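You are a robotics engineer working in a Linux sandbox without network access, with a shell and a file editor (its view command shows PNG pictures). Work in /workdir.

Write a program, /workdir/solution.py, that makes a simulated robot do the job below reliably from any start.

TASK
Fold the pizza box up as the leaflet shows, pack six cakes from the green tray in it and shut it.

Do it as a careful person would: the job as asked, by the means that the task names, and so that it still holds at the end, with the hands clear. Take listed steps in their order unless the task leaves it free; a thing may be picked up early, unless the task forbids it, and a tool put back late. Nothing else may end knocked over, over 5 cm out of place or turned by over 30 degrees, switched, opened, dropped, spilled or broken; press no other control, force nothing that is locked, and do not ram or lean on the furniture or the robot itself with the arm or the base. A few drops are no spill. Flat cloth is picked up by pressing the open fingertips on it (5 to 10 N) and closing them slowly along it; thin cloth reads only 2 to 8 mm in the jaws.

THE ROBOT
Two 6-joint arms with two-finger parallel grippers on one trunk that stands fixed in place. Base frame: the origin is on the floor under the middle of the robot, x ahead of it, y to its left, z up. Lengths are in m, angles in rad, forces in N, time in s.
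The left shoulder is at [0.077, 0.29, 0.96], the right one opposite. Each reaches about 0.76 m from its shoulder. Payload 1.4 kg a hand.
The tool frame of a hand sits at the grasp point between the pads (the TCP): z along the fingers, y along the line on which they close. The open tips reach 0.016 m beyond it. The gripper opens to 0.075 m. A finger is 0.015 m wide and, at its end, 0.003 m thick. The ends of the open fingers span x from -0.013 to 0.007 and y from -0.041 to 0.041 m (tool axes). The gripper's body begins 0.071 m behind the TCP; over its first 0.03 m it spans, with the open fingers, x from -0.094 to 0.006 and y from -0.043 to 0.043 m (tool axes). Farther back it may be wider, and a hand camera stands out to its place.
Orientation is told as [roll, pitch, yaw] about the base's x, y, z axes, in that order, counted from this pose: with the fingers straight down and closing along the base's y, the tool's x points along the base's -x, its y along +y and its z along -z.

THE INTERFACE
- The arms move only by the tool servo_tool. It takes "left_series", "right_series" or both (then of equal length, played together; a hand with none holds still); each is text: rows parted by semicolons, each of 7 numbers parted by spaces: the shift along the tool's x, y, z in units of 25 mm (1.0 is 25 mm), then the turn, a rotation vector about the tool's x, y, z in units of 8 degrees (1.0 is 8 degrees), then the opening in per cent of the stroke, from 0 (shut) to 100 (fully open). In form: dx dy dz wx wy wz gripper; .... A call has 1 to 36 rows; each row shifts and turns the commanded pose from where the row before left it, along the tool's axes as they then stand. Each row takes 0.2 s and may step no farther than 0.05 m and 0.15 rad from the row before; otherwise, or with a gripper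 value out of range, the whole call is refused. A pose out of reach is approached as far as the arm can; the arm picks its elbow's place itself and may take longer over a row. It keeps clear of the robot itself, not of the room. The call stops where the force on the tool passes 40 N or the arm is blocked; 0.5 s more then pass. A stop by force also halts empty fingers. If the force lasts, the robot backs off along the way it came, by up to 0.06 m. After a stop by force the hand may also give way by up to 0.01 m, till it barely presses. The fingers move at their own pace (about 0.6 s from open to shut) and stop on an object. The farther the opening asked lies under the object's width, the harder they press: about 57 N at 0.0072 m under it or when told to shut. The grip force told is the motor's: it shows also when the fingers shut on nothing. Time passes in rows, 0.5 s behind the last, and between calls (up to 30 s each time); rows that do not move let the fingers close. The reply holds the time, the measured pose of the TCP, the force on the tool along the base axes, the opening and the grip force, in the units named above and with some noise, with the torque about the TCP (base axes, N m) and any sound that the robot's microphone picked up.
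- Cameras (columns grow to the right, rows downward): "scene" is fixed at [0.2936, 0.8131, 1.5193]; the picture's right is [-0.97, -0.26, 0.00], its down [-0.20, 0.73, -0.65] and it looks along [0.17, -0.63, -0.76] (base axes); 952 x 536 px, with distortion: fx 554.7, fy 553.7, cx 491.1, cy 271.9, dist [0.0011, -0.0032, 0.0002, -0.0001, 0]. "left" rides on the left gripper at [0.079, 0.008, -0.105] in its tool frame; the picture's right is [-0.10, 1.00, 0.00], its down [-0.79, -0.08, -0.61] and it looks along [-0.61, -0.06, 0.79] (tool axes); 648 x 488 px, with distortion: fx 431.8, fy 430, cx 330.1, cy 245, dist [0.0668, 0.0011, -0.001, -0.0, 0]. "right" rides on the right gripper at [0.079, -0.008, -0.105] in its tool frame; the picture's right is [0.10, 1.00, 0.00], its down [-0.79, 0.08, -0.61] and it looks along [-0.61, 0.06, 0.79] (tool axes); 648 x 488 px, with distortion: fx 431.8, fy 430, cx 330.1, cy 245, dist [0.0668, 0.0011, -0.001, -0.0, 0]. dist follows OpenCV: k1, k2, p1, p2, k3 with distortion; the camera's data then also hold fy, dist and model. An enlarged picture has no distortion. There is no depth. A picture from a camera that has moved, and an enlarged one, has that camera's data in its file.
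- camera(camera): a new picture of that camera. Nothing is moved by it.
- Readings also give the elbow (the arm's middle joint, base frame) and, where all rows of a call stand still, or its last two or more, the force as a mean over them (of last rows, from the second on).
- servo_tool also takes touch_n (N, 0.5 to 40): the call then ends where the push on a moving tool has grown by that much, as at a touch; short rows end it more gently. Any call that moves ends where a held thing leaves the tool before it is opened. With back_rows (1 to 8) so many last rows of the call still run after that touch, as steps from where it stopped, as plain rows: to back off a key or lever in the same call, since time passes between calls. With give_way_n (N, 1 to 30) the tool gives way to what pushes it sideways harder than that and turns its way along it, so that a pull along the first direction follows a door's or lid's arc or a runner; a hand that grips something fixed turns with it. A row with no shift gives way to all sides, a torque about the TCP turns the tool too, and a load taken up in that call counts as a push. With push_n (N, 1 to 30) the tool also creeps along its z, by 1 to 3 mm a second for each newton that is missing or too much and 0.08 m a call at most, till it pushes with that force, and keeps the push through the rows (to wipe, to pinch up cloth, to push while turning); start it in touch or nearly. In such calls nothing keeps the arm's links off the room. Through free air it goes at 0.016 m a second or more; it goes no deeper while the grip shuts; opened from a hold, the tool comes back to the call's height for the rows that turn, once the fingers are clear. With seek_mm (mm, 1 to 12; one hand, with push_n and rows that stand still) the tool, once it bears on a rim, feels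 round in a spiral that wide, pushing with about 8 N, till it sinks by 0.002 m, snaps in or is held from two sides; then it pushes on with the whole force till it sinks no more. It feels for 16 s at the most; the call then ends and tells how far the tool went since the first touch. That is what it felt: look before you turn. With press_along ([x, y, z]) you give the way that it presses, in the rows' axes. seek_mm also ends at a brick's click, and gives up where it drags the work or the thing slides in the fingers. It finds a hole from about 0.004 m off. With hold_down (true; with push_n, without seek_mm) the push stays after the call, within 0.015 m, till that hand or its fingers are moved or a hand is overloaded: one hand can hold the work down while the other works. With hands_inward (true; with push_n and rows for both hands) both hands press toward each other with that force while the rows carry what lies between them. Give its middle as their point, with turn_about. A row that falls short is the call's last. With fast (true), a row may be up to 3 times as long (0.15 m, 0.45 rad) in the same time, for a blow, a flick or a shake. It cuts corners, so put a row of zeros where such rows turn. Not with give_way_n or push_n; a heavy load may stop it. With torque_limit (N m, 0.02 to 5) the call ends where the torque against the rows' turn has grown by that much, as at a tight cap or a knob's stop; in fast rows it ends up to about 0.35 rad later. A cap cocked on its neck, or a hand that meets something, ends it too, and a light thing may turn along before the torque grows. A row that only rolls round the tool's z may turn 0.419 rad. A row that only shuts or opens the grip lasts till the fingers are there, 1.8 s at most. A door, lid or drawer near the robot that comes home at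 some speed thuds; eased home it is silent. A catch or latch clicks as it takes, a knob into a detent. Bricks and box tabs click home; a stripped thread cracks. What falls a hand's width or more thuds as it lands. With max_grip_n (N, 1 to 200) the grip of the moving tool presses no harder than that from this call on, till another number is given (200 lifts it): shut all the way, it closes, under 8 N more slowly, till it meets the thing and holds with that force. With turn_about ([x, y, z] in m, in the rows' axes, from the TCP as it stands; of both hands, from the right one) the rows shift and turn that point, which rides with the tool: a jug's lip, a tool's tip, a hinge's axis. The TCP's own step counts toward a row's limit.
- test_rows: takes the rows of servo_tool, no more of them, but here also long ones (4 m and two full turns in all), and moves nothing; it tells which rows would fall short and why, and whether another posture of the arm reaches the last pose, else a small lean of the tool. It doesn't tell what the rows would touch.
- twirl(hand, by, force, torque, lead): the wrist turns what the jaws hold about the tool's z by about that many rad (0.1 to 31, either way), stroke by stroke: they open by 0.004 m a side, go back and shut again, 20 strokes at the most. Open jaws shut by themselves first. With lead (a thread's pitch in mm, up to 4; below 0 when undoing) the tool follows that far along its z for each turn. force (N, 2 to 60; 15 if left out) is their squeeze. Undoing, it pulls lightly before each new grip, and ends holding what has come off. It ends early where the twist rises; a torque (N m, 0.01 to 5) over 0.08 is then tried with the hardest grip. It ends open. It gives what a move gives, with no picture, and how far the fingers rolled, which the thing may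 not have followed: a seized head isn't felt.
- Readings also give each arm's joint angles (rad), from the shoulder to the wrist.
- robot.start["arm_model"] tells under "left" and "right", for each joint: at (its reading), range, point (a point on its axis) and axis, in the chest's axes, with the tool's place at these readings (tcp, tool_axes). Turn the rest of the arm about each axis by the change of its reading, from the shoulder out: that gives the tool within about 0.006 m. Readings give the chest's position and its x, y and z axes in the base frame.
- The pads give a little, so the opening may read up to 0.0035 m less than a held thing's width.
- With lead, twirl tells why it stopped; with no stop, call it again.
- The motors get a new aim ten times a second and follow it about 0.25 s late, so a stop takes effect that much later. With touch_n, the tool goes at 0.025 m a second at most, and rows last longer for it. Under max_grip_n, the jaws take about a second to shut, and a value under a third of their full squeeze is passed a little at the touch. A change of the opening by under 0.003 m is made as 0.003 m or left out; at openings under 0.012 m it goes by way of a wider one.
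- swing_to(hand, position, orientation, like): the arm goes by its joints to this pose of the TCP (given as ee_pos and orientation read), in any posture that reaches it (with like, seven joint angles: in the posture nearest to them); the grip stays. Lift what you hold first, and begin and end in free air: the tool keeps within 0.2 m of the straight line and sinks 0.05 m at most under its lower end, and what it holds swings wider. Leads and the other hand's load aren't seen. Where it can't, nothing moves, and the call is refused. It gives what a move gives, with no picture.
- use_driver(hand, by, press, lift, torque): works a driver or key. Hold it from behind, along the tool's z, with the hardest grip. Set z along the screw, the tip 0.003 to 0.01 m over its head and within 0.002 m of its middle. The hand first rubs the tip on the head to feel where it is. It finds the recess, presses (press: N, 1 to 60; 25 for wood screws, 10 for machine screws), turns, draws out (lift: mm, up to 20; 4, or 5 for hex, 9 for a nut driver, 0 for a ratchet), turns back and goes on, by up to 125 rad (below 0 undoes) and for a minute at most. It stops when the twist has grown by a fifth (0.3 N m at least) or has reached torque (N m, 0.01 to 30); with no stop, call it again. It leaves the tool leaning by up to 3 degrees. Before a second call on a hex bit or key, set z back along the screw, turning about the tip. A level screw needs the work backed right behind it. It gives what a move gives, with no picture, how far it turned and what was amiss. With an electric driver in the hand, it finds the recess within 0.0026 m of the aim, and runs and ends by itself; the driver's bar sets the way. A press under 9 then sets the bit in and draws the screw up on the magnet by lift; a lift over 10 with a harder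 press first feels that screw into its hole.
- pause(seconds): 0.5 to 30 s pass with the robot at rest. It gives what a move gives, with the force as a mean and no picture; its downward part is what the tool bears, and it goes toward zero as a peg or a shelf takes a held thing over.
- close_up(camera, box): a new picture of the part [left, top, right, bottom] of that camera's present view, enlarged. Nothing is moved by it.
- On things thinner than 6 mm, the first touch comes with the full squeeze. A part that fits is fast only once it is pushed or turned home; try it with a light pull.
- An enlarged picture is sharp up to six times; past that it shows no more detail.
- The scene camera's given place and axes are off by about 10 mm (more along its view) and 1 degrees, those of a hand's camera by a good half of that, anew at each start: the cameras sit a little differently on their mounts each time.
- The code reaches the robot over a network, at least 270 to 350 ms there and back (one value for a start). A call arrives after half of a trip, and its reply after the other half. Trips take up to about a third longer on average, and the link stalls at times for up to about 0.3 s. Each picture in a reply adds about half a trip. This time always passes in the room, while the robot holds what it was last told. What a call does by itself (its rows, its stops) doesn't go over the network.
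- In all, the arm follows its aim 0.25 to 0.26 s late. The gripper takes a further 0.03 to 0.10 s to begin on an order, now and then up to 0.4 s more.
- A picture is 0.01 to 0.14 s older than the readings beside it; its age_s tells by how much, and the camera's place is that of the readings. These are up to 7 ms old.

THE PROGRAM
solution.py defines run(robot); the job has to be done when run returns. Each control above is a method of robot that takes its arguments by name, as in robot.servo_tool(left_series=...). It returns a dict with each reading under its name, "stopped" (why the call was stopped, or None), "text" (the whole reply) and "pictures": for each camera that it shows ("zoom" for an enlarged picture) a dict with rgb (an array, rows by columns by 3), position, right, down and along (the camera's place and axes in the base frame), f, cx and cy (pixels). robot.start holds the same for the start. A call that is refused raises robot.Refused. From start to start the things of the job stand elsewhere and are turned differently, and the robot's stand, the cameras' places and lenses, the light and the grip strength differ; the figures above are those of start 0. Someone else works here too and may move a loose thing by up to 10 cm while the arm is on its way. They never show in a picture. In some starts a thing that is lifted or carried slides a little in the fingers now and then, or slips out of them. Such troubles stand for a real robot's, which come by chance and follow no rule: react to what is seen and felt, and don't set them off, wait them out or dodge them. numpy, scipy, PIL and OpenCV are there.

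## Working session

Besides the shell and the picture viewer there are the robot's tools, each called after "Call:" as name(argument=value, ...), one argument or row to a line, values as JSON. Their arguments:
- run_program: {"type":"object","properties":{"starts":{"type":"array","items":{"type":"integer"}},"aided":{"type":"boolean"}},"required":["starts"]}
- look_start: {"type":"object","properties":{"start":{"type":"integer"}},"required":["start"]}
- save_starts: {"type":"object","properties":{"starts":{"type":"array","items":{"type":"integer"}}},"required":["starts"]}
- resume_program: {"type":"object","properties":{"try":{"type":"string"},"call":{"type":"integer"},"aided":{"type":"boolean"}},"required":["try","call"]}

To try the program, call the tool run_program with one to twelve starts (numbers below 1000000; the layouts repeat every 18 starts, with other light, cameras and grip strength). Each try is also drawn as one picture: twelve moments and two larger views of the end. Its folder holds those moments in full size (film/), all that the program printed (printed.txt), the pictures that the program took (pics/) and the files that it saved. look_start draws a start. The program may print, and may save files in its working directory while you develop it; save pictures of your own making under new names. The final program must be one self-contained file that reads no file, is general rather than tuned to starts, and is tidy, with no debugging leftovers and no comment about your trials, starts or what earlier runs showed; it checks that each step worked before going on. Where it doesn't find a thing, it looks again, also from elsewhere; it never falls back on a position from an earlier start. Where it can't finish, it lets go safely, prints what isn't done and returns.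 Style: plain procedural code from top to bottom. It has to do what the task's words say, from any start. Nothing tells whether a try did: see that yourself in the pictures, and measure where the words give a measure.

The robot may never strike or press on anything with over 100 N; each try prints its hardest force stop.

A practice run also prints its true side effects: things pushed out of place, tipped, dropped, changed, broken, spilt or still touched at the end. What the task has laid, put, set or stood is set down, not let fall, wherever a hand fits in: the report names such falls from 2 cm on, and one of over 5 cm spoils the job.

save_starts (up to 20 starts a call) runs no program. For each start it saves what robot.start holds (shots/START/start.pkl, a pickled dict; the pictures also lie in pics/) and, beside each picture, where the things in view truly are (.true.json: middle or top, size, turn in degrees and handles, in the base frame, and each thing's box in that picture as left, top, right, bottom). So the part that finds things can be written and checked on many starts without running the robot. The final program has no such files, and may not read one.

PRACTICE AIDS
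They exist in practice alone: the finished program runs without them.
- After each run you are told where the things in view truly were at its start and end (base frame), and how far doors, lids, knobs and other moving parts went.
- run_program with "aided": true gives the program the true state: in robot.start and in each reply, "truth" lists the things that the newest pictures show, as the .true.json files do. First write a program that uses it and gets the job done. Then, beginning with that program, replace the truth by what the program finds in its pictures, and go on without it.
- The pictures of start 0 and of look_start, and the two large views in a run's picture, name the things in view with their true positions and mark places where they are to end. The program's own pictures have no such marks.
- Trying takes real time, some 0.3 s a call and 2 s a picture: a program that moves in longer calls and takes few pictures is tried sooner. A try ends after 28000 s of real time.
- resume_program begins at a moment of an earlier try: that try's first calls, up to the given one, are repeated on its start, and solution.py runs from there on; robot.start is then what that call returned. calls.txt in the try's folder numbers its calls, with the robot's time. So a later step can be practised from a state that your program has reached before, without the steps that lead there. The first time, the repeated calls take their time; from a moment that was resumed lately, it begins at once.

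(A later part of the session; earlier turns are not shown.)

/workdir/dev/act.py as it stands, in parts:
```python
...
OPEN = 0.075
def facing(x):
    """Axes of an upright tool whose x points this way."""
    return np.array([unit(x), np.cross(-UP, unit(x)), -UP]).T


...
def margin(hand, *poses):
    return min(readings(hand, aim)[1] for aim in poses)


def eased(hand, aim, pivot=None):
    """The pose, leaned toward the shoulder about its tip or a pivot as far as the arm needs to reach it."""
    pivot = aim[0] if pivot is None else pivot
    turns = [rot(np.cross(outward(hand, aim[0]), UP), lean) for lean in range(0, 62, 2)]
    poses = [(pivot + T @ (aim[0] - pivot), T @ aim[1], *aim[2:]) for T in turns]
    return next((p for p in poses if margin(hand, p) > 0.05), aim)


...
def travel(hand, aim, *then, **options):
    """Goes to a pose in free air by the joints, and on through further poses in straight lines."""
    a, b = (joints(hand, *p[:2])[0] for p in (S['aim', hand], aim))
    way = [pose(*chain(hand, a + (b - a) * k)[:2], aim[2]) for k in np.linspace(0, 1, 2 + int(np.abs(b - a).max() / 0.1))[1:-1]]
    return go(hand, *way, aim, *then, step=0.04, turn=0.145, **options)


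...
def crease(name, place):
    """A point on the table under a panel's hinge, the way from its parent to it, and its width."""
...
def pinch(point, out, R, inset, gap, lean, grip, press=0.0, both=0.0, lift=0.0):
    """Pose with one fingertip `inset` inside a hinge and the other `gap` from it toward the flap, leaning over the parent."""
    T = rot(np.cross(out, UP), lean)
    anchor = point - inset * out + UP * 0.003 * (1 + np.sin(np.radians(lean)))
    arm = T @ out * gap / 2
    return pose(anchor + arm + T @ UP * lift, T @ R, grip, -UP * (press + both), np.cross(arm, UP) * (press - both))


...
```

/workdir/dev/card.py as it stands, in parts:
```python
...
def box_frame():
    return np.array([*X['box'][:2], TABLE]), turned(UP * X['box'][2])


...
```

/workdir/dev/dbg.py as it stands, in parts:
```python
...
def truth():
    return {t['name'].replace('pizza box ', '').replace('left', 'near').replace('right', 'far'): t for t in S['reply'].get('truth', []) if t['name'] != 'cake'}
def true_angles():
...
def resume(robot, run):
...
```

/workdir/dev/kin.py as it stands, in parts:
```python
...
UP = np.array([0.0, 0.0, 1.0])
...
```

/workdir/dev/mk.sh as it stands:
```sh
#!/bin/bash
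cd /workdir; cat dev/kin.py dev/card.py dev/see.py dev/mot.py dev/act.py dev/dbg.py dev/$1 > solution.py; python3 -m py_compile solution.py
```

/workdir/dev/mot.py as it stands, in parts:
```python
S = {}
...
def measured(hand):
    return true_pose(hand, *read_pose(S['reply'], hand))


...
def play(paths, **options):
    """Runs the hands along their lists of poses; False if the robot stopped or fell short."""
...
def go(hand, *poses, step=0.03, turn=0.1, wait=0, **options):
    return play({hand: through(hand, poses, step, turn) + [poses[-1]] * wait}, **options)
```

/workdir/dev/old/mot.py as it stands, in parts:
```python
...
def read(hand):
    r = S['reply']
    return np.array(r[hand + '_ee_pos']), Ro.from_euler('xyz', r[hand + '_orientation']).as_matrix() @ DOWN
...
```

Call:
resume_program(
  try="016_start3",
  call=29,
  aided=true,
)

```text
start 3: the program ran to its end; ended at 149 s after 30 calls; force stops 0; side effects: none; picture: runs/017_start3/film.png
truly, at the start (base frame, m): pizza box middle [0.435, 0.186, 0.741], turned 6.0 degrees; cake middle [0.452, -0.251, 0.758], turned -1.0 degrees; pizza box inside top [0.435, 0.188, 0.743], turned 6.0 degrees; cake middle [0.454, -0.173, 0.758], turned -1.0 degrees; cake middle [0.376, -0.093, 0.758], turned -1.0 degrees; cake middle [0.374, -0.171, 0.758], turned -1.0 degrees; cake middle [0.372, -0.249, 0.758], turned -1.0 degrees; cake middle [0.456, -0.095, 0.758], turned -1.0 degrees; green tray middle [0.414, -0.172, 0.747], turned -1.0 degrees; pizza box left front ear middle [0.32, 0.066, 0.741], turned to -0.0 degrees (shut 90.0, open 0.0); pizza box left side middle [0.308, 0.173, 0.741], turned to 0.0 degrees (shut 90.0, open 0.0); pizza box front wall middle [0.446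, 0.08, 0.741], turned to -0.0 degrees (shut 90.0, open 0.0); pizza box wall top middle [0.449, 0.051, 0.741], turned to -0.0 degrees (shut 90.0, open 0.0); pizza box left back ear middle [0.297, 0.279, 0.741], turned to 0.0 degrees (shut 90.0, open 0.0); pizza box inner wall middle [0.452, 0.023, 0.741], turned to -0.0 degrees (shut 90.0, open 0.0); pizza box back wall middle [0.424, 0.293, 0.741], turned to -0.0 degrees (shut 90.0, open 0.0)
truly, at the end (base frame, m): pizza box middle [0.41, 0.233, 0.741], turned 7.0 degrees; cake middle [0.452, -0.251, 0.758], turned -1.0 degrees; pizza box inside top [0.41, 0.235, 0.743], turned 7.0 degrees; cake middle [0.454, -0.173, 0.758], turned -1.0 degrees; cake middle [0.376, -0.093, 0.758], turned -1.0 degrees; cake middle [0.374, -0.171, 0.758], turned -1.0 degrees; cake middle [0.372, -0.249, 0.758], turned -1.0 degrees; cake middle [0.456, -0.095, 0.758], turned -1.0 degrees; pizza box right side middle [0.536, 0.248, 0.744], turned to 6.3 degrees (shut 90.0, open 0.0); pizza box right front ear middle [0.548, 0.141, 0.744], turned to 0.2 degrees (shut 90.0, open 0.0); pizza box right back ear middle [0.523, 0.354, 0.744], turned to 0.3 degrees (shut 90.0, open 0.0); pizza box front wall middle [0.422, 0.127, 0.742], turned to 0.0 degrees (shut 90.0, open 0.0); pizza box back wall middle [0.397, 0.34, 0.742], turned to 0.1 degrees (shut 90.0, open 0.0); pizza box wall top middle [0.426, 0.098, 0.742], turned to -0.0 degrees (shut 90.0, open 0.0); pizza box leaflet middle [0.732, 0.211, 0.873], turned -91.0 degrees; pizza box inner wall middle [0.429, 0.07, 0.742], turned to -0.0 degrees (shut 90.0, open 0.0)
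truly, parts that move: pizza box left front ear turns from 90 (shut) to 0 (open) degrees: -0 at the start, -0 to 0.2 on the way, 0.2 at the end; pizza box left side turns from 90 (shut) to 0 (open) degrees: 0 at the start, 0 to 11.7 on the way, 4.2 at the end; pizza box front wall turns from 90 (shut) to 0 (open) degrees: -0 at the start, -0 to 0.1 on the way, 0 at the end; pizza box wall top turns from 90 (shut) to 0 (open) degrees: -0 at the start, -0 to -0 on the way, -0 at the end; pizza box left back ear turns from 90 (shut) to 0 (open) degrees: 0 at the start, 0 to 0.3 on the way, 0.3 at the end; pizza box inner wall turns from 90 (shut) to 0 (open) degrees: -0 at the start, -0 to -0 on the way, -0 at the end; pizza box back wall turns from 90 (shut) to 0 (open) degrees: -0 at the start, -0 to 0.1 on the way, 0.1 at the end; pizza box right side turns from 90 (shut) to 0 (open) degrees: 0 at the start, 0 to 12.6 on the way, 6.3 at the end
resumed 83.9 83.9
near side 0.012 8 hold
down 88.7 box [5. 4.] A 0.4 in [-93.6  -1.    2. ] out [-162.3   -0.9   -0.7] F [-0. -1. 21.] g 68.8 0.0
shut 90.6 box [3. 3.] A 0.4 in [-98.5  -2.2   1.4] out [-162.8   -1.9   -0.8] F [ 0.  0. 20.] g 64.3 4.8
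8 91.9 box [2. 3.] A 11.6 in [-101.1   -2.1    1.5] out [-157.7   -1.9   10.2] F [-1. -0. 18.] g 57.3 6.0
hold 93.7 box [2. 3.] A 11.7 in [-101.1   -2.2    1.4] out [-157.4   -2.    10.3] F [-2.  1. 18.] g 57.0 5.6
hold 95.6 box [3. 3.] A 11.7 in [-101.1   -2.2    1.4] out [-157.4   -2.    10.3] F [-2.  1. 19.] g 57.0 5.7
hold 97.5 box [3. 3.] A 11.7 in [-101.1   -2.2    1.4] out [-157.4   -2.    10.3] F [-2. -1. 19.] g 57.0 5.3
up 101.0 box [4. 4.] A 0.1 in [-90.   -0.2  62.2] out [-164.8   -0.2   67.3] F [-1.  1. -1.] g 75.0 0.0
near side 0.012 8 6
down 105.7 box [4. 4.] A 0.1 in [-93.3  -1.    2.1] out [-162.8   -0.8   -0.6] F [ 1. -2. 18.] g 69.5 0.1
shut 107.6 box [2. 4.] A 0.1 in [-97.6  -1.7   1.4] out [-162.4   -1.5   -0.8] F [ 0. -1. 22.] g 64.8 4.7
lean 109.7 box [1. 3.] A 4.1 in [-95.7  -2.5   1.7] out [-137.6   -1.9   27.2] F [-2.  2. 18.] g 49.0 0.1
up 113.6 box [-0.  4.] A 4.2 in [-78.7  -1.1  60.5] out [-150.3   -1.4   81. ] F [ 3. -1.  1.] g 74.5 0.0
far side 0.012 8 hold
down 123.4 box [-0.  4.] A 0.4 in [84.7 -0.5  0.2] out [154.9  -0.7  -3.9] F [-1.  0. 17.] g 70.3 0.0
shut 125.3 box [-0.  4.] A 0.3 in [87.2 -1.1 -0.8] out [147.1  -1.   -3.4] F [ 2.  0. 16.] g 60.0 11.2
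8 126.6 box [-0.  4.] A 12.6 in [86.  -1.1 -0.3] out [145.   -1.    7.6] F [ 3. -0. 18.] g 59.5 9.1
hold 128.4 box [-0.  4.] A 12.6 in [85.9 -1.1 -0.4] out [144.9  -1.    7.5] F [ 3.  0. 16.] g 59.5 8.9
hold 130.3 box [-0.  4.] A 12.6 in [85.9 -1.  -0.4] out [144.9  -1.    7.6] F [ 3.  1. 16.] g 59.5 8.4
hold 132.1 box [-0.  4.] A 12.6 in [85.9 -1.  -0.4] out [144.9  -1.    7.6] F [ 3.  0. 15.] g 59.5 8.8
up 135.7 box [-2.  4.] A 0.1 in [81.  -0.6 58.6] out [155.9  -0.5  63.7] F [-2. -0. -2.] g 75.0 0.0
far side 0.012 8 6
down 140.7 box [-2.  4.] A 0.1 in [86.3 -0.1  0. ] out [155.5  -0.6  -4.1] F [-4.  0. 16.] g 69.3 0.1
shut 142.5 box [-1.  4.] A 0.2 in [90.1 -1.7 -0.8] out [146.   -2.1  -3.2] F [ 3.  1. 16.] g 56.0 8.3
lean 144.7 box [-2.  4.] A 6.3 in [81.1 -0.4 -1.2] out [124.7  -0.9  24. ] F [ 1.  1. 18.] g 50.3 0.0
up 148.7 box [-2.  4.] A 6.3 in [70.1 -1.8 56.8] out [142.3  -1.5  77.3] F [-4.  0.  0.] g 75.0 0.1
```

```bash
cd /workdir; cat runs/017*/printed.txt | head -16
```

```text
resumed 83.9 83.9
near side 0.012 8 hold
down 88.7 box [5. 4.] A 0.4 in [-93.6  -1.    2. ] out [-162.3   -0.9   -0.7] F [-0. -1. 21.] g 68.8 0.0
shut 90.6 box [3. 3.] A 0.4 in [-98.5  -2.2   1.4] out [-162.8   -1.9   -0.8] F [ 0.  0. 20.] g 64.3 4.8
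8 91.9 box [2. 3.] A 11.6 in [-101.1   -2.1    1.5] out [-157.7   -1.9   10.2] F [-1. -0. 18.] g 57.3 6.0
hold 93.7 box [2. 3.] A 11.7 in [-101.1   -2.2    1.4] out [-157.4   -2.    10.3] F [-2.  1. 18.] g 57.0 5.6
hold 95.6 box [3. 3.] A 11.7 in [-101.1   -2.2    1.4] out [-157.4   -2.    10.3] F [-2.  1. 19.] g 57.0 5.7
hold 97.5 box [3. 3.] A 11.7 in [-101.1   -2.2    1.4] out [-157.4   -2.    10.3] F [-2. -1. 19.] g 57.0 5.3
up 101.0 box [4. 4.] A 0.1 in [-90.   -0.2  62.2] out [-164.8   -0.2   67.3] F [-1.  1. -1.] g 75.0 0.0
near side 0.012 8 6
down 105.7 box [4. 4.] A 0.1 in [-93.3  -1.    2.1] out [-162.8   -0.8   -0.6] F [ 1. -2. 18.] g 69.5 0.1
shut 107.6 box [2. 4.] A 0.1 in [-97.6  -1.7   1.4] out [-162.4   -1.5   -0.8] F [ 0. -1. 22.] g 64.8 4.7
lean 109.7 box [1. 3.] A 4.1 in [-95.7  -2.5   1.7] out [-137.6   -1.9   27.2] F [-2.  2. 18.] g 49.0 0.1
up 113.6 box [-0.  4.] A 4.2 in [-78.7  -1.1  60.5] out [-150.3   -1.4   81. ] F [ 3. -1.  1.] g 74.5 0.0
far side 0.012 8 hold
down 123.4 box [-0.  4.] A 0.4 in [84.7 -0.5  0.2] out [154.9  -0.7  -3.9] F [-1.  0. 17.] g 70.3 0.0
```

```bash
cd /workdir; cat > dev/e7.py <<'E'


def info(tag, name):
    r = S['reply']; p, R = measured('left'); o, B = box_frame(); T = truth(); point, out, _ = crease(name, 0)
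    tips = sorted([((p + R[:, 1] * s * r['left_grip_width'] / 2 - point) @ np.array([out, UP]).T * 1000) for s in (-1, 1)], key=lambda t: t[0])
    print(tag, '%.1f' % r['time'], 'box', np.round(out @ (np.array(T['pizza box']['centre']) - o) * 1000) if 'pizza box' in T else '', 'A', T.get(name, {}).get('now'), 'in', tips[0].round(1), 'out', tips[1].round(1), 'F', np.round(np.array([out, UP]) @ r['left_wrist_force']), 'g %.1f %.1f' % (r['left_grip_width'] * 1000, r['left_grip_force']))


def catch(hand, name, place, inset, force, press, stages):
    point, out, width = crease(name, place)
    if name == 'inner wall': width = 0.0485
    R = max((facing(sign * np.cross(out, UP)) for sign in (-1, 1)), key=lambda R: margin(hand, *(pinch(point, out, R, inset, 0.06, lean, 0) for lean in (0, 35))))
    at = lambda *a, **k: pinch(point, out, R, inset, *a, **k)
    wide = inset + width + 0.006
    travel(hand, eased(hand, at(wide, -3, wide, lift=0.075)), at(wide, -3, wide, lift=0.012))
    go(hand, at(wide, -3, wide), at(wide, -3, wide, 7, 7), step=0.004, wait=1); info('down', name)
    p, M = measured(hand)
    side = M[:, 1] * np.sign(M[:, 1] @ out)
    point = point + (p - side * wide / 2 - at(0, 0, 0)[0])
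    gap = inset + width
    go(hand, at(gap, -3, gap - 0.004, press - 7, 7), wait=4, max_grip_n=force); info('shut', name)
    last = -3
    for top in stages:
        path = [at(g, l, 0, press) for l in np.linspace(last, top, 1 + int((top - last) / 4))[1:] for g in [inset * np.cos(np.radians(l)) + np.sqrt(width ** 2 - (inset * np.sin(np.radians(l))) ** 2)]]
        play({hand: path}, max_grip_n=force); info('lean %d' % top, name); last = top
    go(hand, at(OPEN, top, OPEN), step=0.01, wait=1)
    go(hand, eased(hand, at(OPEN, top / 2, OPEN, lift=0.06))); info('up', name)


def run(robot):
    resume(robot, '016_start3'); h = 'left'
    for name, place, inset, force, press, stages in (('near side', 0, 0.016, 3, 22, (9, 21, 41)), ('far side', 0, 0.016, 4, 22, (45,)), ('inner wall', 0, 0.02, 3, 22, (21, 45)), ('near wing', 0.015, 0.022, 2, 18, (17, 37)), ('far wing', 0.015, 0.022, 3, 18, (45,))):
        print(name, inset, force, press)
        catch(h, name, place, inset, force, press, stages)
E
sh dev/mk.sh e7.py
```

```text
(no output)
```

Call:
resume_program(
  try="016_start3",
  call=29,
  aided=true,
)

```text
start 3: the program ran to its end; ended at 171 s after 34 calls; force stops 0; side effects: none; picture: runs/018_start3/film.png
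truly, at the start (base frame, m): pizza box middle [0.435, 0.186, 0.741], turned 6.0 degrees; cake middle [0.452, -0.251, 0.758], turned -1.0 degrees; pizza box inside top [0.435, 0.188, 0.743], turned 6.0 degrees; cake middle [0.454, -0.173, 0.758], turned -1.0 degrees; cake middle [0.376, -0.093, 0.758], turned -1.0 degrees; cake middle [0.374, -0.171, 0.758], turned -1.0 degrees; cake middle [0.372, -0.249, 0.758], turned -1.0 degrees; cake middle [0.456, -0.095, 0.758], turned -1.0 degrees; green tray middle [0.414, -0.172, 0.747], turned -1.0 degrees; pizza box left front ear middle [0.32, 0.066, 0.741], turned to -0.0 degrees (shut 90.0, open 0.0); pizza box left side middle [0.308, 0.173, 0.741], turned to 0.0 degrees (shut 90.0, open 0.0); pizza box front wall middle [0.446, 0.08, 0.741], turned to -0.0 degrees (shut 90.0, open 0.0); pizza box wall top middle [0.449, 0.051, 0.741], turned to -0.0 degrees (shut 90.0, open 0.0); pizza box left back ear middle [0.297, 0.279, 0.741], turned to 0.0 degrees (shut 90.0, open 0.0); pizza box inner wall middle [0.452, 0.023, 0.741], turned to -0.0 degrees (shut 90.0, open 0.0); pizza box back wall middle [0.424, 0.293, 0.741], turned to -0.0 degrees (shut 90.0, open 0.0)
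truly, at the end (base frame, m): pizza box middle [0.414, 0.229, 0.742], turned 7.0 degrees; cake middle [0.452, -0.251, 0.758], turned -1.0 degrees; cake middle [0.454, -0.173, 0.758], turned -1.0 degrees; cake middle [0.376, -0.093, 0.758], turned -1.0 degrees; cake middle [0.374, -0.171, 0.758], turned -1.0 degrees; cake middle [0.372, -0.249, 0.758], turned -1.0 degrees; cake middle [0.456, -0.095, 0.758], turned -1.0 degrees; pizza box right lid wing middle [0.505, 0.453, 0.742], turned to 0.3 degrees (shut 90.0, open 0.0); pizza box lid middle [0.389, 0.436, 0.741], turned to 0.0 degrees (shut 90.0, open 0.0); pizza box lid flap middle [0.378, 0.533, 0.742], turned to 0.2 degrees (shut 90.0, open 0.0); pizza box back wall middle [0.401, 0.335, 0.742], turned to -0.0 degrees (shut 90.0, open 0.0); pizza box left lid wing middle [0.273, 0.426, 0.742], turned to 0.3 degrees (shut 90.0, open 0.0); green tray middle [0.414, -0.172, 0.747], turned -1.0 degrees; pizza box right side middle [0.54, 0.244, 0.742], turned to 0.3 degrees (shut 90.0, open 0.0); pizza box left back ear middle [0.275, 0.32, 0.742], turned to 0.3 degrees (shut 90.0, open 0.0); pizza box left side middle [0.288, 0.214, 0.742], turned to 0.4 degrees (shut 90.0, open 0.0)
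truly, parts that move: pizza box left front ear turns from 90 (shut) to 0 (open) degrees: -0 at the start, -0 to 0.2 on the way, 0.2 at the end; pizza box left side turns from 90 (shut) to 0 (open) degrees: 0 at the start, 0 to 0.4 on the way, 0.4 at the end; pizza box front wall turns from 90 (shut) to 0 (open) degrees: -0 at the start, -0.1 to 0.1 on the way, -0 at the end; pizza box wall top turns from 90 (shut) to 0 (open) degrees: -0 at the start, -0 to 0.6 on the way, 0.6 at the end; pizza box left back ear turns from 90 (shut) to 0 (open) degrees: 0 at the start, 0 to 0.3 on the way, 0.3 at the end; pizza box inner wall turns from 90 (shut) to 0 (open) degrees: -0 at the start, -0.1 to -0 on the way, -0.1 at the end; pizza box back wall turns from 90 (shut) to 0 (open) degrees: -0 at the start, -0.1 to 0.1 on the way, -0 at the end; pizza box left lid wing turns from 90 (shut) to 0 (open) degrees: 0.1 at the start, 0.1 to 0.3 on the way, 0.3 at the end
resumed 83.9 83.9
near side 0.016 3 22
down 88.7 box -5.0 A 0.4 in [-12.7   1.9] out [62.  -0.8] F [-1. 20.] g 74.7 0.0
shut 91.0 box -4.0 A 0.4 in [-7.1 -0.1] out [65.4 -1.7] F [-0. 28.] g 72.5 3.1
lean 9 92.4 box -3.0 A 0.4 in [-9.  1.] out [49.5 10.2] F [-0. 20.] g 59.2 0.0
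lean 21 94.1 box -1.0 A 0.4 in [-7.5  1.7] out [23.2 12.3] F [-2. 14.] g 32.5 0.2
lean 41 96.0 box 2.0 A 0.4 in [-7.1  1.7] out [-7.1  1.7] F [ 1. 17.] g 0.0 0.2
up 100.3 box 2.0 A 0.4 in [-31.7  58.4] out [38.5 84.9] F [-1.  1.] g 75.0 0.2
far side 0.016 4 22
down 106.7 box -2.0 A 0.4 in [-17.3   0.1] out [54.3 -3.9] F [-2. 16.] g 71.7 0.1
shut 109.0 box -2.0 A 0.4 in [-14.   -2.3] out [48.4 -5.3] F [ 6. 21.] g 62.5 0.1
lean 45 112.7 box 0.0 A 0.4 in [-20.7  -1.4] out [-20.7  -1.4] F [-0. 17.] g 0.0 32.5
up 117.2 box 1.0 A 0.4 in [-41.2  56.6] out [28.  85.5] F [-3.  0.] g 75.0 0.1
inner wall 0.02 3 22
down 125.2 box -0.0 A -0.0 in [-19.2   0.7] out [55.4 -2.2] F [-1. 15.] g 74.7 0.0
shut 127.5 box 1.0 A 0.0 in [-18.4  -0.3] out [54.  -2.1] F [ 1. 22.] g 72.5 4.9
lean 21 129.8 box 1.0 A -0.1 in [-19.5   0.8] out [33.6 20.1] F [-1. 21.] g 56.5 0.0
lean 45 131.9 box 4.0 A -0.1 in [-16.2   2. ] out [-4.8 12.1] F [-3. 20.] g 15.2 0.0
up 136.2 box 5.0 A -0.1 in [-40.8  56. ] out [28.1 84.4] F [-1. -1.] g 74.5 0.0
near wing 0.022 2 18
down 144.5 box -2.0 A None in [-17.1   1.6] out [53.3 -0.8] F [-0. 18.] g 70.5 0.0
shut 146.6 box -1.0 A None in [-14.    0.5] out [53.8 -1.4] F [ 0. 24.] g 67.8 2.4
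lean 17 149.2 box 1.0 A None in [-12.1   1.6] out [23.6 11.9] F [-0. 14.] g 37.2 0.1
lean 37 151.3 box 3.0 A None in [-9.8  2. ] out [-9.8  2. ] F [-3. 11.] g 0.0 40.4
up 155.2 box 2.0 A None in [-35.   57.6] out [35.7 81.6] F [-1. -1.] g 74.7 0.1
far wing 0.022 3 18
down 161.4 box -2.0 A None in [-23.3  -0.3] out [48.1 -4. ] F [-5. 15.] g 71.5 0.0
shut 163.6 box -2.0 A None in [-20.   -1.4] out [39.4 -4.1] F [ 1. 16.] g 59.5 0.0
lean 45 166.9 box 0.0 A None in [-24.5   1.4] out [-16.5   8.3] F [-3. 19.] g 10.5 0.1
up 170.9 box 1.0 A None in [-46.8  54.7] out [22.6 83.1] F [-1. -1.] g 75.0 0.0
```

```bash
cd /workdir; python3 - <<'E'
s=open('dev/e7.py').read()
a=s.index("    wide = inset"); b=s.index("    go(hand, at(OPEN, top, OPEN)")
s=s[:a]+'''    wide = OPEN
    travel(hand, eased(hand, at(wide, -3, wide, lift=0.075)), at(wide, -3, wide, lift=0.012))
    go(hand, at(wide, -3, wide, lift=0.004), at(wide, -3, wide, lift=-0.003), at(wide, -3, wide, 7, 6), step=0.004, wait=1); info('down', name)
    gap = inset + width
    go(hand, at(gap - 0.003, -3, gap - 0.008, 10, 6), step=0.002, wait=3, max_grip_n=12); info('shut', name)
    p, M = measured(hand); gap = S['reply'][hand + '_grip_width']
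    inset = max(gap - width, 0.003)
    point = point + out * ((p - at(gap, -3, 0)[0]) @ out)
    last = -3
    for top in stages:
        leans = [l for l in [-3, -3, -2, -1, 0, 1.5, 3, *range(5, 50, 4)] if last <= l <= top]
        path = [at(g, l, 0, press - b, b) for l in leans for b in [np.interp(l, [-3, 0], [5, 0])] for g in [inset * np.cos(np.radians(l)) + np.sqrt(width ** 2 - (inset * np.sin(np.radians(l))) ** 2)]]
        play({hand: path}, max_grip_n=force); info('lean %d' % top, name); last = top
'''+s[b:]
s=s[:s.index("    for name, place, inset")]+'''    for name, place, inset, force, press, stages in (('near side', 0, 0.019, 3, 20, (9, 21, 41)), ('far side', 0, 0.017, 4, 20, (45,)), ('inner wall', 0, 0.02, 5, 20, (21, 45)), ('near wing', 0.015, 0.026, 4, 18, (17, 37)), ('far wing', 0.015, 0.024, 6, 20, (45,))):
        print(name, inset, force, press)
        catch(h, name, place, inset, force, press, stages)
'''
open('dev/e7.py','w').write(s)
s=open('dev/dbg.py').read()
s=s.replace(".replace('right', 'far')",".replace('right', 'far').replace('lid wing', 'wing')")
open('dev/dbg.py','w').write(s)
E
sh dev/mk.sh e7.py
```

```text
(no output)
```

Call:
resume_program(
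  try="016_start3",
  call=29,
  aided=true,
)

```text
start 3: the program ran to its end; ended at 178 s after 34 calls; force stops 0; side effects: none; picture: runs/019_start3/film.png
truly, at the start (base frame, m): pizza box middle [0.435, 0.186, 0.741], turned 6.0 degrees; cake middle [0.452, -0.251, 0.758], turned -1.0 degrees; pizza box inside top [0.435, 0.188, 0.743], turned 6.0 degrees; cake middle [0.454, -0.173, 0.758], turned -1.0 degrees; cake middle [0.376, -0.093, 0.758], turned -1.0 degrees; cake middle [0.374, -0.171, 0.758], turned -1.0 degrees; cake middle [0.372, -0.249, 0.758], turned -1.0 degrees; cake middle [0.456, -0.095, 0.758], turned -1.0 degrees; green tray middle [0.414, -0.172, 0.747], turned -1.0 degrees; pizza box left front ear middle [0.32, 0.066, 0.741], turned to -0.0 degrees (shut 90.0, open 0.0); pizza box left side middle [0.308, 0.173, 0.741], turned to 0.0 degrees (shut 90.0, open 0.0); pizza box front wall middle [0.446, 0.08, 0.741], turned to -0.0 degrees (shut 90.0, open 0.0); pizza box wall top middle [0.449, 0.051, 0.741], turned to -0.0 degrees (shut 90.0, open 0.0); pizza box left back ear middle [0.297, 0.279, 0.741], turned to 0.0 degrees (shut 90.0, open 0.0); pizza box inner wall middle [0.452, 0.023, 0.741], turned to -0.0 degrees (shut 90.0, open 0.0); pizza box back wall middle [0.424, 0.293, 0.741], turned to -0.0 degrees (shut 90.0, open 0.0)
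truly, at the end (base frame, m): pizza box middle [0.415, 0.237, 0.742], turned 7.0 degrees; cake middle [0.452, -0.251, 0.758], turned -1.0 degrees; cake middle [0.454, -0.173, 0.758], turned -1.0 degrees; cake middle [0.376, -0.093, 0.758], turned -1.0 degrees; cake middle [0.374, -0.171, 0.758], turned -1.0 degrees; cake middle [0.372, -0.249, 0.758], turned -1.0 degrees; cake middle [0.456, -0.095, 0.758], turned -1.0 degrees; pizza box right lid wing middle [0.505, 0.462, 0.742], turned to 2.8 degrees (shut 90.0, open 0.0); pizza box lid middle [0.39, 0.445, 0.741], turned to 0.0 degrees (shut 90.0, open 0.0); pizza box lid flap middle [0.378, 0.542, 0.742], turned to 0.2 degrees (shut 90.0, open 0.0); pizza box back wall middle [0.402, 0.344, 0.742], turned to -0.0 degrees (shut 90.0, open 0.0); green tray middle [0.414, -0.172, 0.747], turned -1.0 degrees; pizza box left lid wing middle [0.274, 0.434, 0.742], turned to 1.0 degrees (shut 90.0, open 0.0); pizza box right side middle [0.542, 0.253, 0.742], turned to 0.2 degrees (shut 90.0, open 0.0); pizza box left back ear middle [0.276, 0.328, 0.742], turned to 0.4 degrees (shut 90.0, open 0.0); pizza box left side middle [0.289, 0.222, 0.742], turned to 0.2 degrees (shut 90.0, open 0.0)
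truly, parts that move: pizza box left front ear turns from 90 (shut) to 0 (open) degrees: -0 at the start, -0 to 0.3 on the way, 0.3 at the end; pizza box left side turns from 90 (shut) to 0 (open) degrees: 0 at the start, 0 to 13.2 on the way, 0.2 at the end; pizza box front wall turns from 90 (shut) to 0 (open) degrees: -0 at the start, -0.2 to 0.3 on the way, -0.1 at the end; pizza box wall top turns from 90 (shut) to 0 (open) degrees: -0 at the start, -0 to 14.3 on the way, 12.6 at the end; pizza box left back ear turns from 90 (shut) to 0 (open) degrees: 0 at the start, 0 to 0.4 on the way, 0.4 at the end; pizza box inner wall turns from 90 (shut) to 0 (open) degrees: -0 at the start, -0.9 to 13.3 on the way, -0.9 at the end; pizza box back wall turns from 90 (shut) to 0 (open) degrees: -0 at the start, -0.1 to 0.1 on the way, -0 at the end; pizza box left lid wing turns from 90 (shut) to 0 (open) degrees: 0.1 at the start, 0.1 to 1 on the way, 1 at the end
resumed 83.9 83.9
near side 0.019 3 20
down 88.9 box -5.0 A 0.4 in [-13.9   2.1] out [60.7 -0.3] F [-1. 12.] g 74.7 0.0
shut 91.0 box -3.0 A 1.2 in [-10.9   1.3] out [56.6 -0.1] F [ 3. 18.] g 67.5 14.2
lean 9 93.7 box -4.0 A 13.2 in [-2.5  1.2] out [54.7 11.1] F [ 3. 19.] g 58.0 7.6
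lean 21 95.7 box -2.0 A 0.1 in [1.3 2.1] out [27.1 11.5] F [ 0. 14.] g 27.5 0.2
lean 41 97.8 box 2.0 A 0.1 in [3.3 2.4] out [3.3 2.4] F [ 3. 12.] g 0.0 14.3
up 102.0 box 0.0 A 0.1 in [-28.9  59. ] out [41.2 85.6] F [-2.  0.] g 75.0 0.2
far side 0.017 4 20
down 108.6 box -0.0 A 0.4 in [-19.9   0.6] out [55.  -3.3] F [-2. 11.] g 75.0 0.1
shut 110.6 box 1.0 A 0.3 in [-14.3  -0.7] out [46.7 -3.2] F [ 2. 14.] g 61.0 5.7
lean 45 115.2 box 3.0 A 0.1 in [-22.7  -0.5] out [-5.4 14.2] F [-0. 17.] g 22.7 0.2
up 119.3 box 5.0 A 0.1 in [-35.5  59.6] out [33.7 88.5] F [-2.  0.] g 75.0 0.1
inner wall 0.02 5 20
down 127.7 box -1.0 A -0.0 in [-19.    1.8] out [55.6 -1.6] F [-1. 12.] g 74.7 0.0
shut 129.8 box 0.0 A 0.1 in [-15.3   0.8] out [52.7 -1.1] F [ 2. 15.] g 68.0 10.0
lean 21 133.1 box 0.0 A 13.3 in [-10.5   1.4] out [45.4 22.1] F [ 3. 16.] g 59.7 5.4
lean 45 136.2 box -4.0 A -0.9 in [-7.6  2.4] out [16.6 25.6] F [ 2. 16.] g 33.5 0.0
up 140.3 box -4.0 A -0.9 in [-36.6  57.8] out [32.4 86.3] F [-1. -0.] g 74.7 0.0
near wing 0.026 4 18
down 148.7 box -5.0 A 0.1 in [-22.3   2.8] out [52.1 -0.1] F [-1. 11.] g 74.5 0.0
shut 150.8 box -4.0 A 0.2 in [-20.6   1. ] out [46.7 -0.8] F [ 4. 17.] g 67.3 14.0
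lean 17 154.2 box -3.0 A 1.0 in [-13.2   1.7] out [27.2 13.4] F [-2. 10.] g 42.0 0.0
lean 37 156.3 box -1.0 A 1.0 in [-10.5   2.5] out [-6.6  5.1] F [1. 9.] g 4.7 0.1
up 160.3 box -1.0 A 1.0 in [-38.4  60.3] out [32.6 84.3] F [-3. -1.] g 75.0 0.1
far wing 0.024 6 20
down 166.7 box 1.0 A 0.1 in [-24.7   0.7] out [49.9 -3.2] F [-1. 10.] g 74.7 0.2
shut 168.8 box 1.0 A 0.1 in [-20.   -0.3] out [39.9 -2.7] F [ 3. 15.] g 60.0 0.1
lean 45 173.6 box 2.0 A 2.8 in [-26.2   0. ] out [-15.1   9.6] F [-0. 18.] g 14.7 0.1
up 177.8 box 3.0 A 2.8 in [-41.8  59.2] out [27.1 88. ] F [-2.  0.] g 74.7 0.0
```

```bash
cd /workdir; python3 - <<'E'
s=open('dev/e7.py').read()
a=s.index("    gap = inset + width"); b=s.index("    go(hand, at(OPEN, top, OPEN)")
s=s[:a]+'''    p, M = measured(hand)
    point = point + out * ((p - at(wide, -3, 0)[0]) @ out) * 0.5
    path = []
    for k, l in enumerate(stages):
        g = OPEN - force * (k + 1); b = np.interp(l, [-3, 2], [5, 0]); t = np.radians(l)
        inset = min(inset, g * np.cos(t) - np.sqrt(width ** 2 - (g * np.sin(t)) ** 2))
        path.append(at(g, l, g, press - b, b))
    top = stages[-1]
    play({hand: path}); info('lean %d inset %.0f' % (top, inset * 1000), name)
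'''+s[b:]
s=s[:s.index("    for name, place, inset")]+'''    A = (-3, -3, -3, 3, 10, 17, 24, 31, 38); Bb = (-3, -3, -3, -3, -3, -3, 0, 3, 7, 11, 15, 19, 23, 27, 31, 35, 39)
    for name, place, inset, force, press, stages in (('near side', 0, 0.021, 0.0031, 16, A), ('far side', 0, 0.018, 0.0016, 16, Bb), ('inner wall', 0, 0.021, 0.0031, 16, A[:-1]), ('near wing', 0.015, 0.028, 0.0031, 16, A), ('far wing', 0.015, 0.025, 0.0031, 16, (-3,) + A)):
        print(name, inset, force, press)
        catch(h, name, place, inset, force, press, stages)
'''
open('dev/e7.py','w').write(s)
E
sh dev/mk.sh e7.py
```

```text
(no output)
```

Call:
resume_program(
  try="016_start3",
  call=29,
  aided=true,
)

```text
start 3: the program ran to its end; ended at 154 s after 25 calls; force stops 0; side effects: none; picture: runs/020_start3/film.png
truly, at the start (base frame, m): pizza box middle [0.435, 0.186, 0.741], turned 6.0 degrees; cake middle [0.452, -0.251, 0.758], turned -1.0 degrees; pizza box inside top [0.435, 0.188, 0.743], turned 6.0 degrees; cake middle [0.454, -0.173, 0.758], turned -1.0 degrees; cake middle [0.376, -0.093, 0.758], turned -1.0 degrees; cake middle [0.374, -0.171, 0.758], turned -1.0 degrees; cake middle [0.372, -0.249, 0.758], turned -1.0 degrees; cake middle [0.456, -0.095, 0.758], turned -1.0 degrees; green tray middle [0.414, -0.172, 0.747], turned -1.0 degrees; pizza box left front ear middle [0.32, 0.066, 0.741], turned to -0.0 degrees (shut 90.0, open 0.0); pizza box left side middle [0.308, 0.173, 0.741], turned to 0.0 degrees (shut 90.0, open 0.0); pizza box front wall middle [0.446, 0.08, 0.741], turned to -0.0 degrees (shut 90.0, open 0.0); pizza box wall top middle [0.449, 0.051, 0.741], turned to -0.0 degrees (shut 90.0, open 0.0);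 pizza box left back ear middle [0.297, 0.279, 0.741], turned to 0.0 degrees (shut 90.0, open 0.0); pizza box inner wall middle [0.452, 0.023, 0.741], turned to -0.0 degrees (shut 90.0, open 0.0); pizza box back wall middle [0.424, 0.293, 0.741], turned to -0.0 degrees (shut 90.0, open 0.0)
truly, at the end (base frame, m): pizza box middle [0.417, 0.235, 0.742], turned 7.0 degrees; cake middle [0.452, -0.251, 0.758], turned -1.0 degrees; pizza box inside top [0.417, 0.237, 0.743], turned 7.0 degrees; cake middle [0.454, -0.173, 0.758], turned -1.0 degrees; cake middle [0.376, -0.093, 0.758], turned -1.0 degrees; cake middle [0.374, -0.171, 0.758], turned -1.0 degrees; cake middle [0.372, -0.249, 0.758], turned -1.0 degrees; cake middle [0.456, -0.095, 0.758], turned -1.0 degrees; pizza box right lid wing middle [0.506, 0.46, 0.742], turned to 0.8 degrees (shut 90.0, open 0.0); pizza box lid middle [0.391, 0.443, 0.741], turned to 0.0 degrees (shut 90.0, open 0.0); pizza box right back ear middle [0.53, 0.357, 0.742], turned to 0.3 degrees (shut 90.0, open 0.0); pizza box lid flap middle [0.379, 0.539, 0.742], turned to 0.4 degrees (shut 90.0, open 0.0); pizza box back wall middle [0.404, 0.341, 0.742], turned to -0.0 degrees (shut 90.0, open 0.0); green tray middle [0.414, -0.172, 0.747], turned -1.0 degrees; pizza box left lid wing middle [0.275, 0.431, 0.743], turned to 3.1 degrees (shut 90.0, open 0.0); pizza box right side middle [0.543, 0.251, 0.742], turned to 1.0 degrees (shut 90.0, open 0.0)
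truly, parts that move: pizza box left front ear turns from 90 (shut) to 0 (open) degrees: -0 at the start, -0 to 0.3 on the way, 0.3 at the end; pizza box left side turns from 90 (shut) to 0 (open) degrees: 0 at the start, 0 to 0.4 on the way, 0.4 at the end; pizza box front wall turns from 90 (shut) to 0 (open) degrees: -0 at the start, -0.1 to 0.3 on the way, -0.1 at the end; pizza box wall top turns from 90 (shut) to 0 (open) degrees: -0 at the start, -0 to 1.5 on the way, 1.4 at the end; pizza box left back ear turns from 90 (shut) to 0 (open) degrees: 0 at the start, 0 to 0.3 on the way, 0.3 at the end; pizza box inner wall turns from 90 (shut) to 0 (open) degrees: -0 at the start, -0 to 0.7 on the way, 0.7 at the end; pizza box back wall turns from 90 (shut) to 0 (open) degrees: -0 at the start, -0.1 to 0.1 on the way, -0 at the end; pizza box left lid wing turns from 90 (shut) to 0 (open) degrees: 0.1 at the start, 0.1 to 3.1 on the way, 3.1 at the end
resumed 83.9 83.9
near side 0.021 0.0031 16
down 88.9 box -5.0 A 0.4 in [-15.9   2.6] out [58.7 -0.4] F [-1. 12.] g 74.7 0.0
lean 38 inset -5 92.2 box -5.0 A 0.3 in [-4.3  2.3] out [34.  29.4] F [-1. 20.] g 47.0 0.1
up 96.2 box 2.0 A 0.4 in [-10.1  59.8] out [60.8 84.4] F [-2. -1.] g 75.0 0.0
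far side 0.018 0.0016 16
down 103.2 box -2.0 A 0.4 in [-20.9   1.3] out [53.7 -3.1] F [-1. 12.] g 74.7 0.0
lean 39 inset -4 107.5 box 1.0 A 1.4 in [-19.4   1.1] out [20.6 28.6] F [-6. 23.] g 48.5 0.1
up 111.5 box 5.0 A 1.3 in [-17.7  61.6] out [52.5 87.2] F [-3. -1.] g 74.7 0.0
inner wall 0.021 0.0031 16
down 119.9 box -3.0 A -0.0 in [-21.4   2.2] out [53.  -1.4] F [-0. 12.] g 74.5 0.1
lean 31 inset 2 122.3 box -5.0 A 0.7 in [-10.4   1.9] out [32.8 25.8] F [ 0. 13.] g 49.3 0.0
up 126.0 box -5.0 A 0.7 in [-18.8  59.7] out [53.5 79.5] F [-1. -1.] g 75.0 0.1
near wing 0.028 0.0031 16
down 133.4 box -6.0 A 0.1 in [-23.4   2.4] out [51.3 -0.3] F [-2. 12.] g 74.7 0.0
lean 38 inset 5 136.1 box -5.0 A 3.1 in [-11.1   1.7] out [26.5 29.1] F [ 2. 16.] g 46.5 0.1
up 140.0 box -3.0 A 3.1 in [-20.6  60. ] out [50.2 84.9] F [-2. -1.] g 75.0 0.2
far wing 0.025 0.0031 16
down 146.8 box 3.0 A 0.3 in [-26.3   1.2] out [48.3 -3. ] F [-1. 12.] g 74.7 0.0
lean 38 inset 1 150.2 box 3.0 A 0.7 in [-20.9   1.4] out [14.4 25.2] F [-3. 20.] g 42.5 0.1
up 154.1 box 5.0 A 0.8 in [-21.6  61.4] out [48.9 86. ] F [-4.  0.] g 74.7 0.1
```

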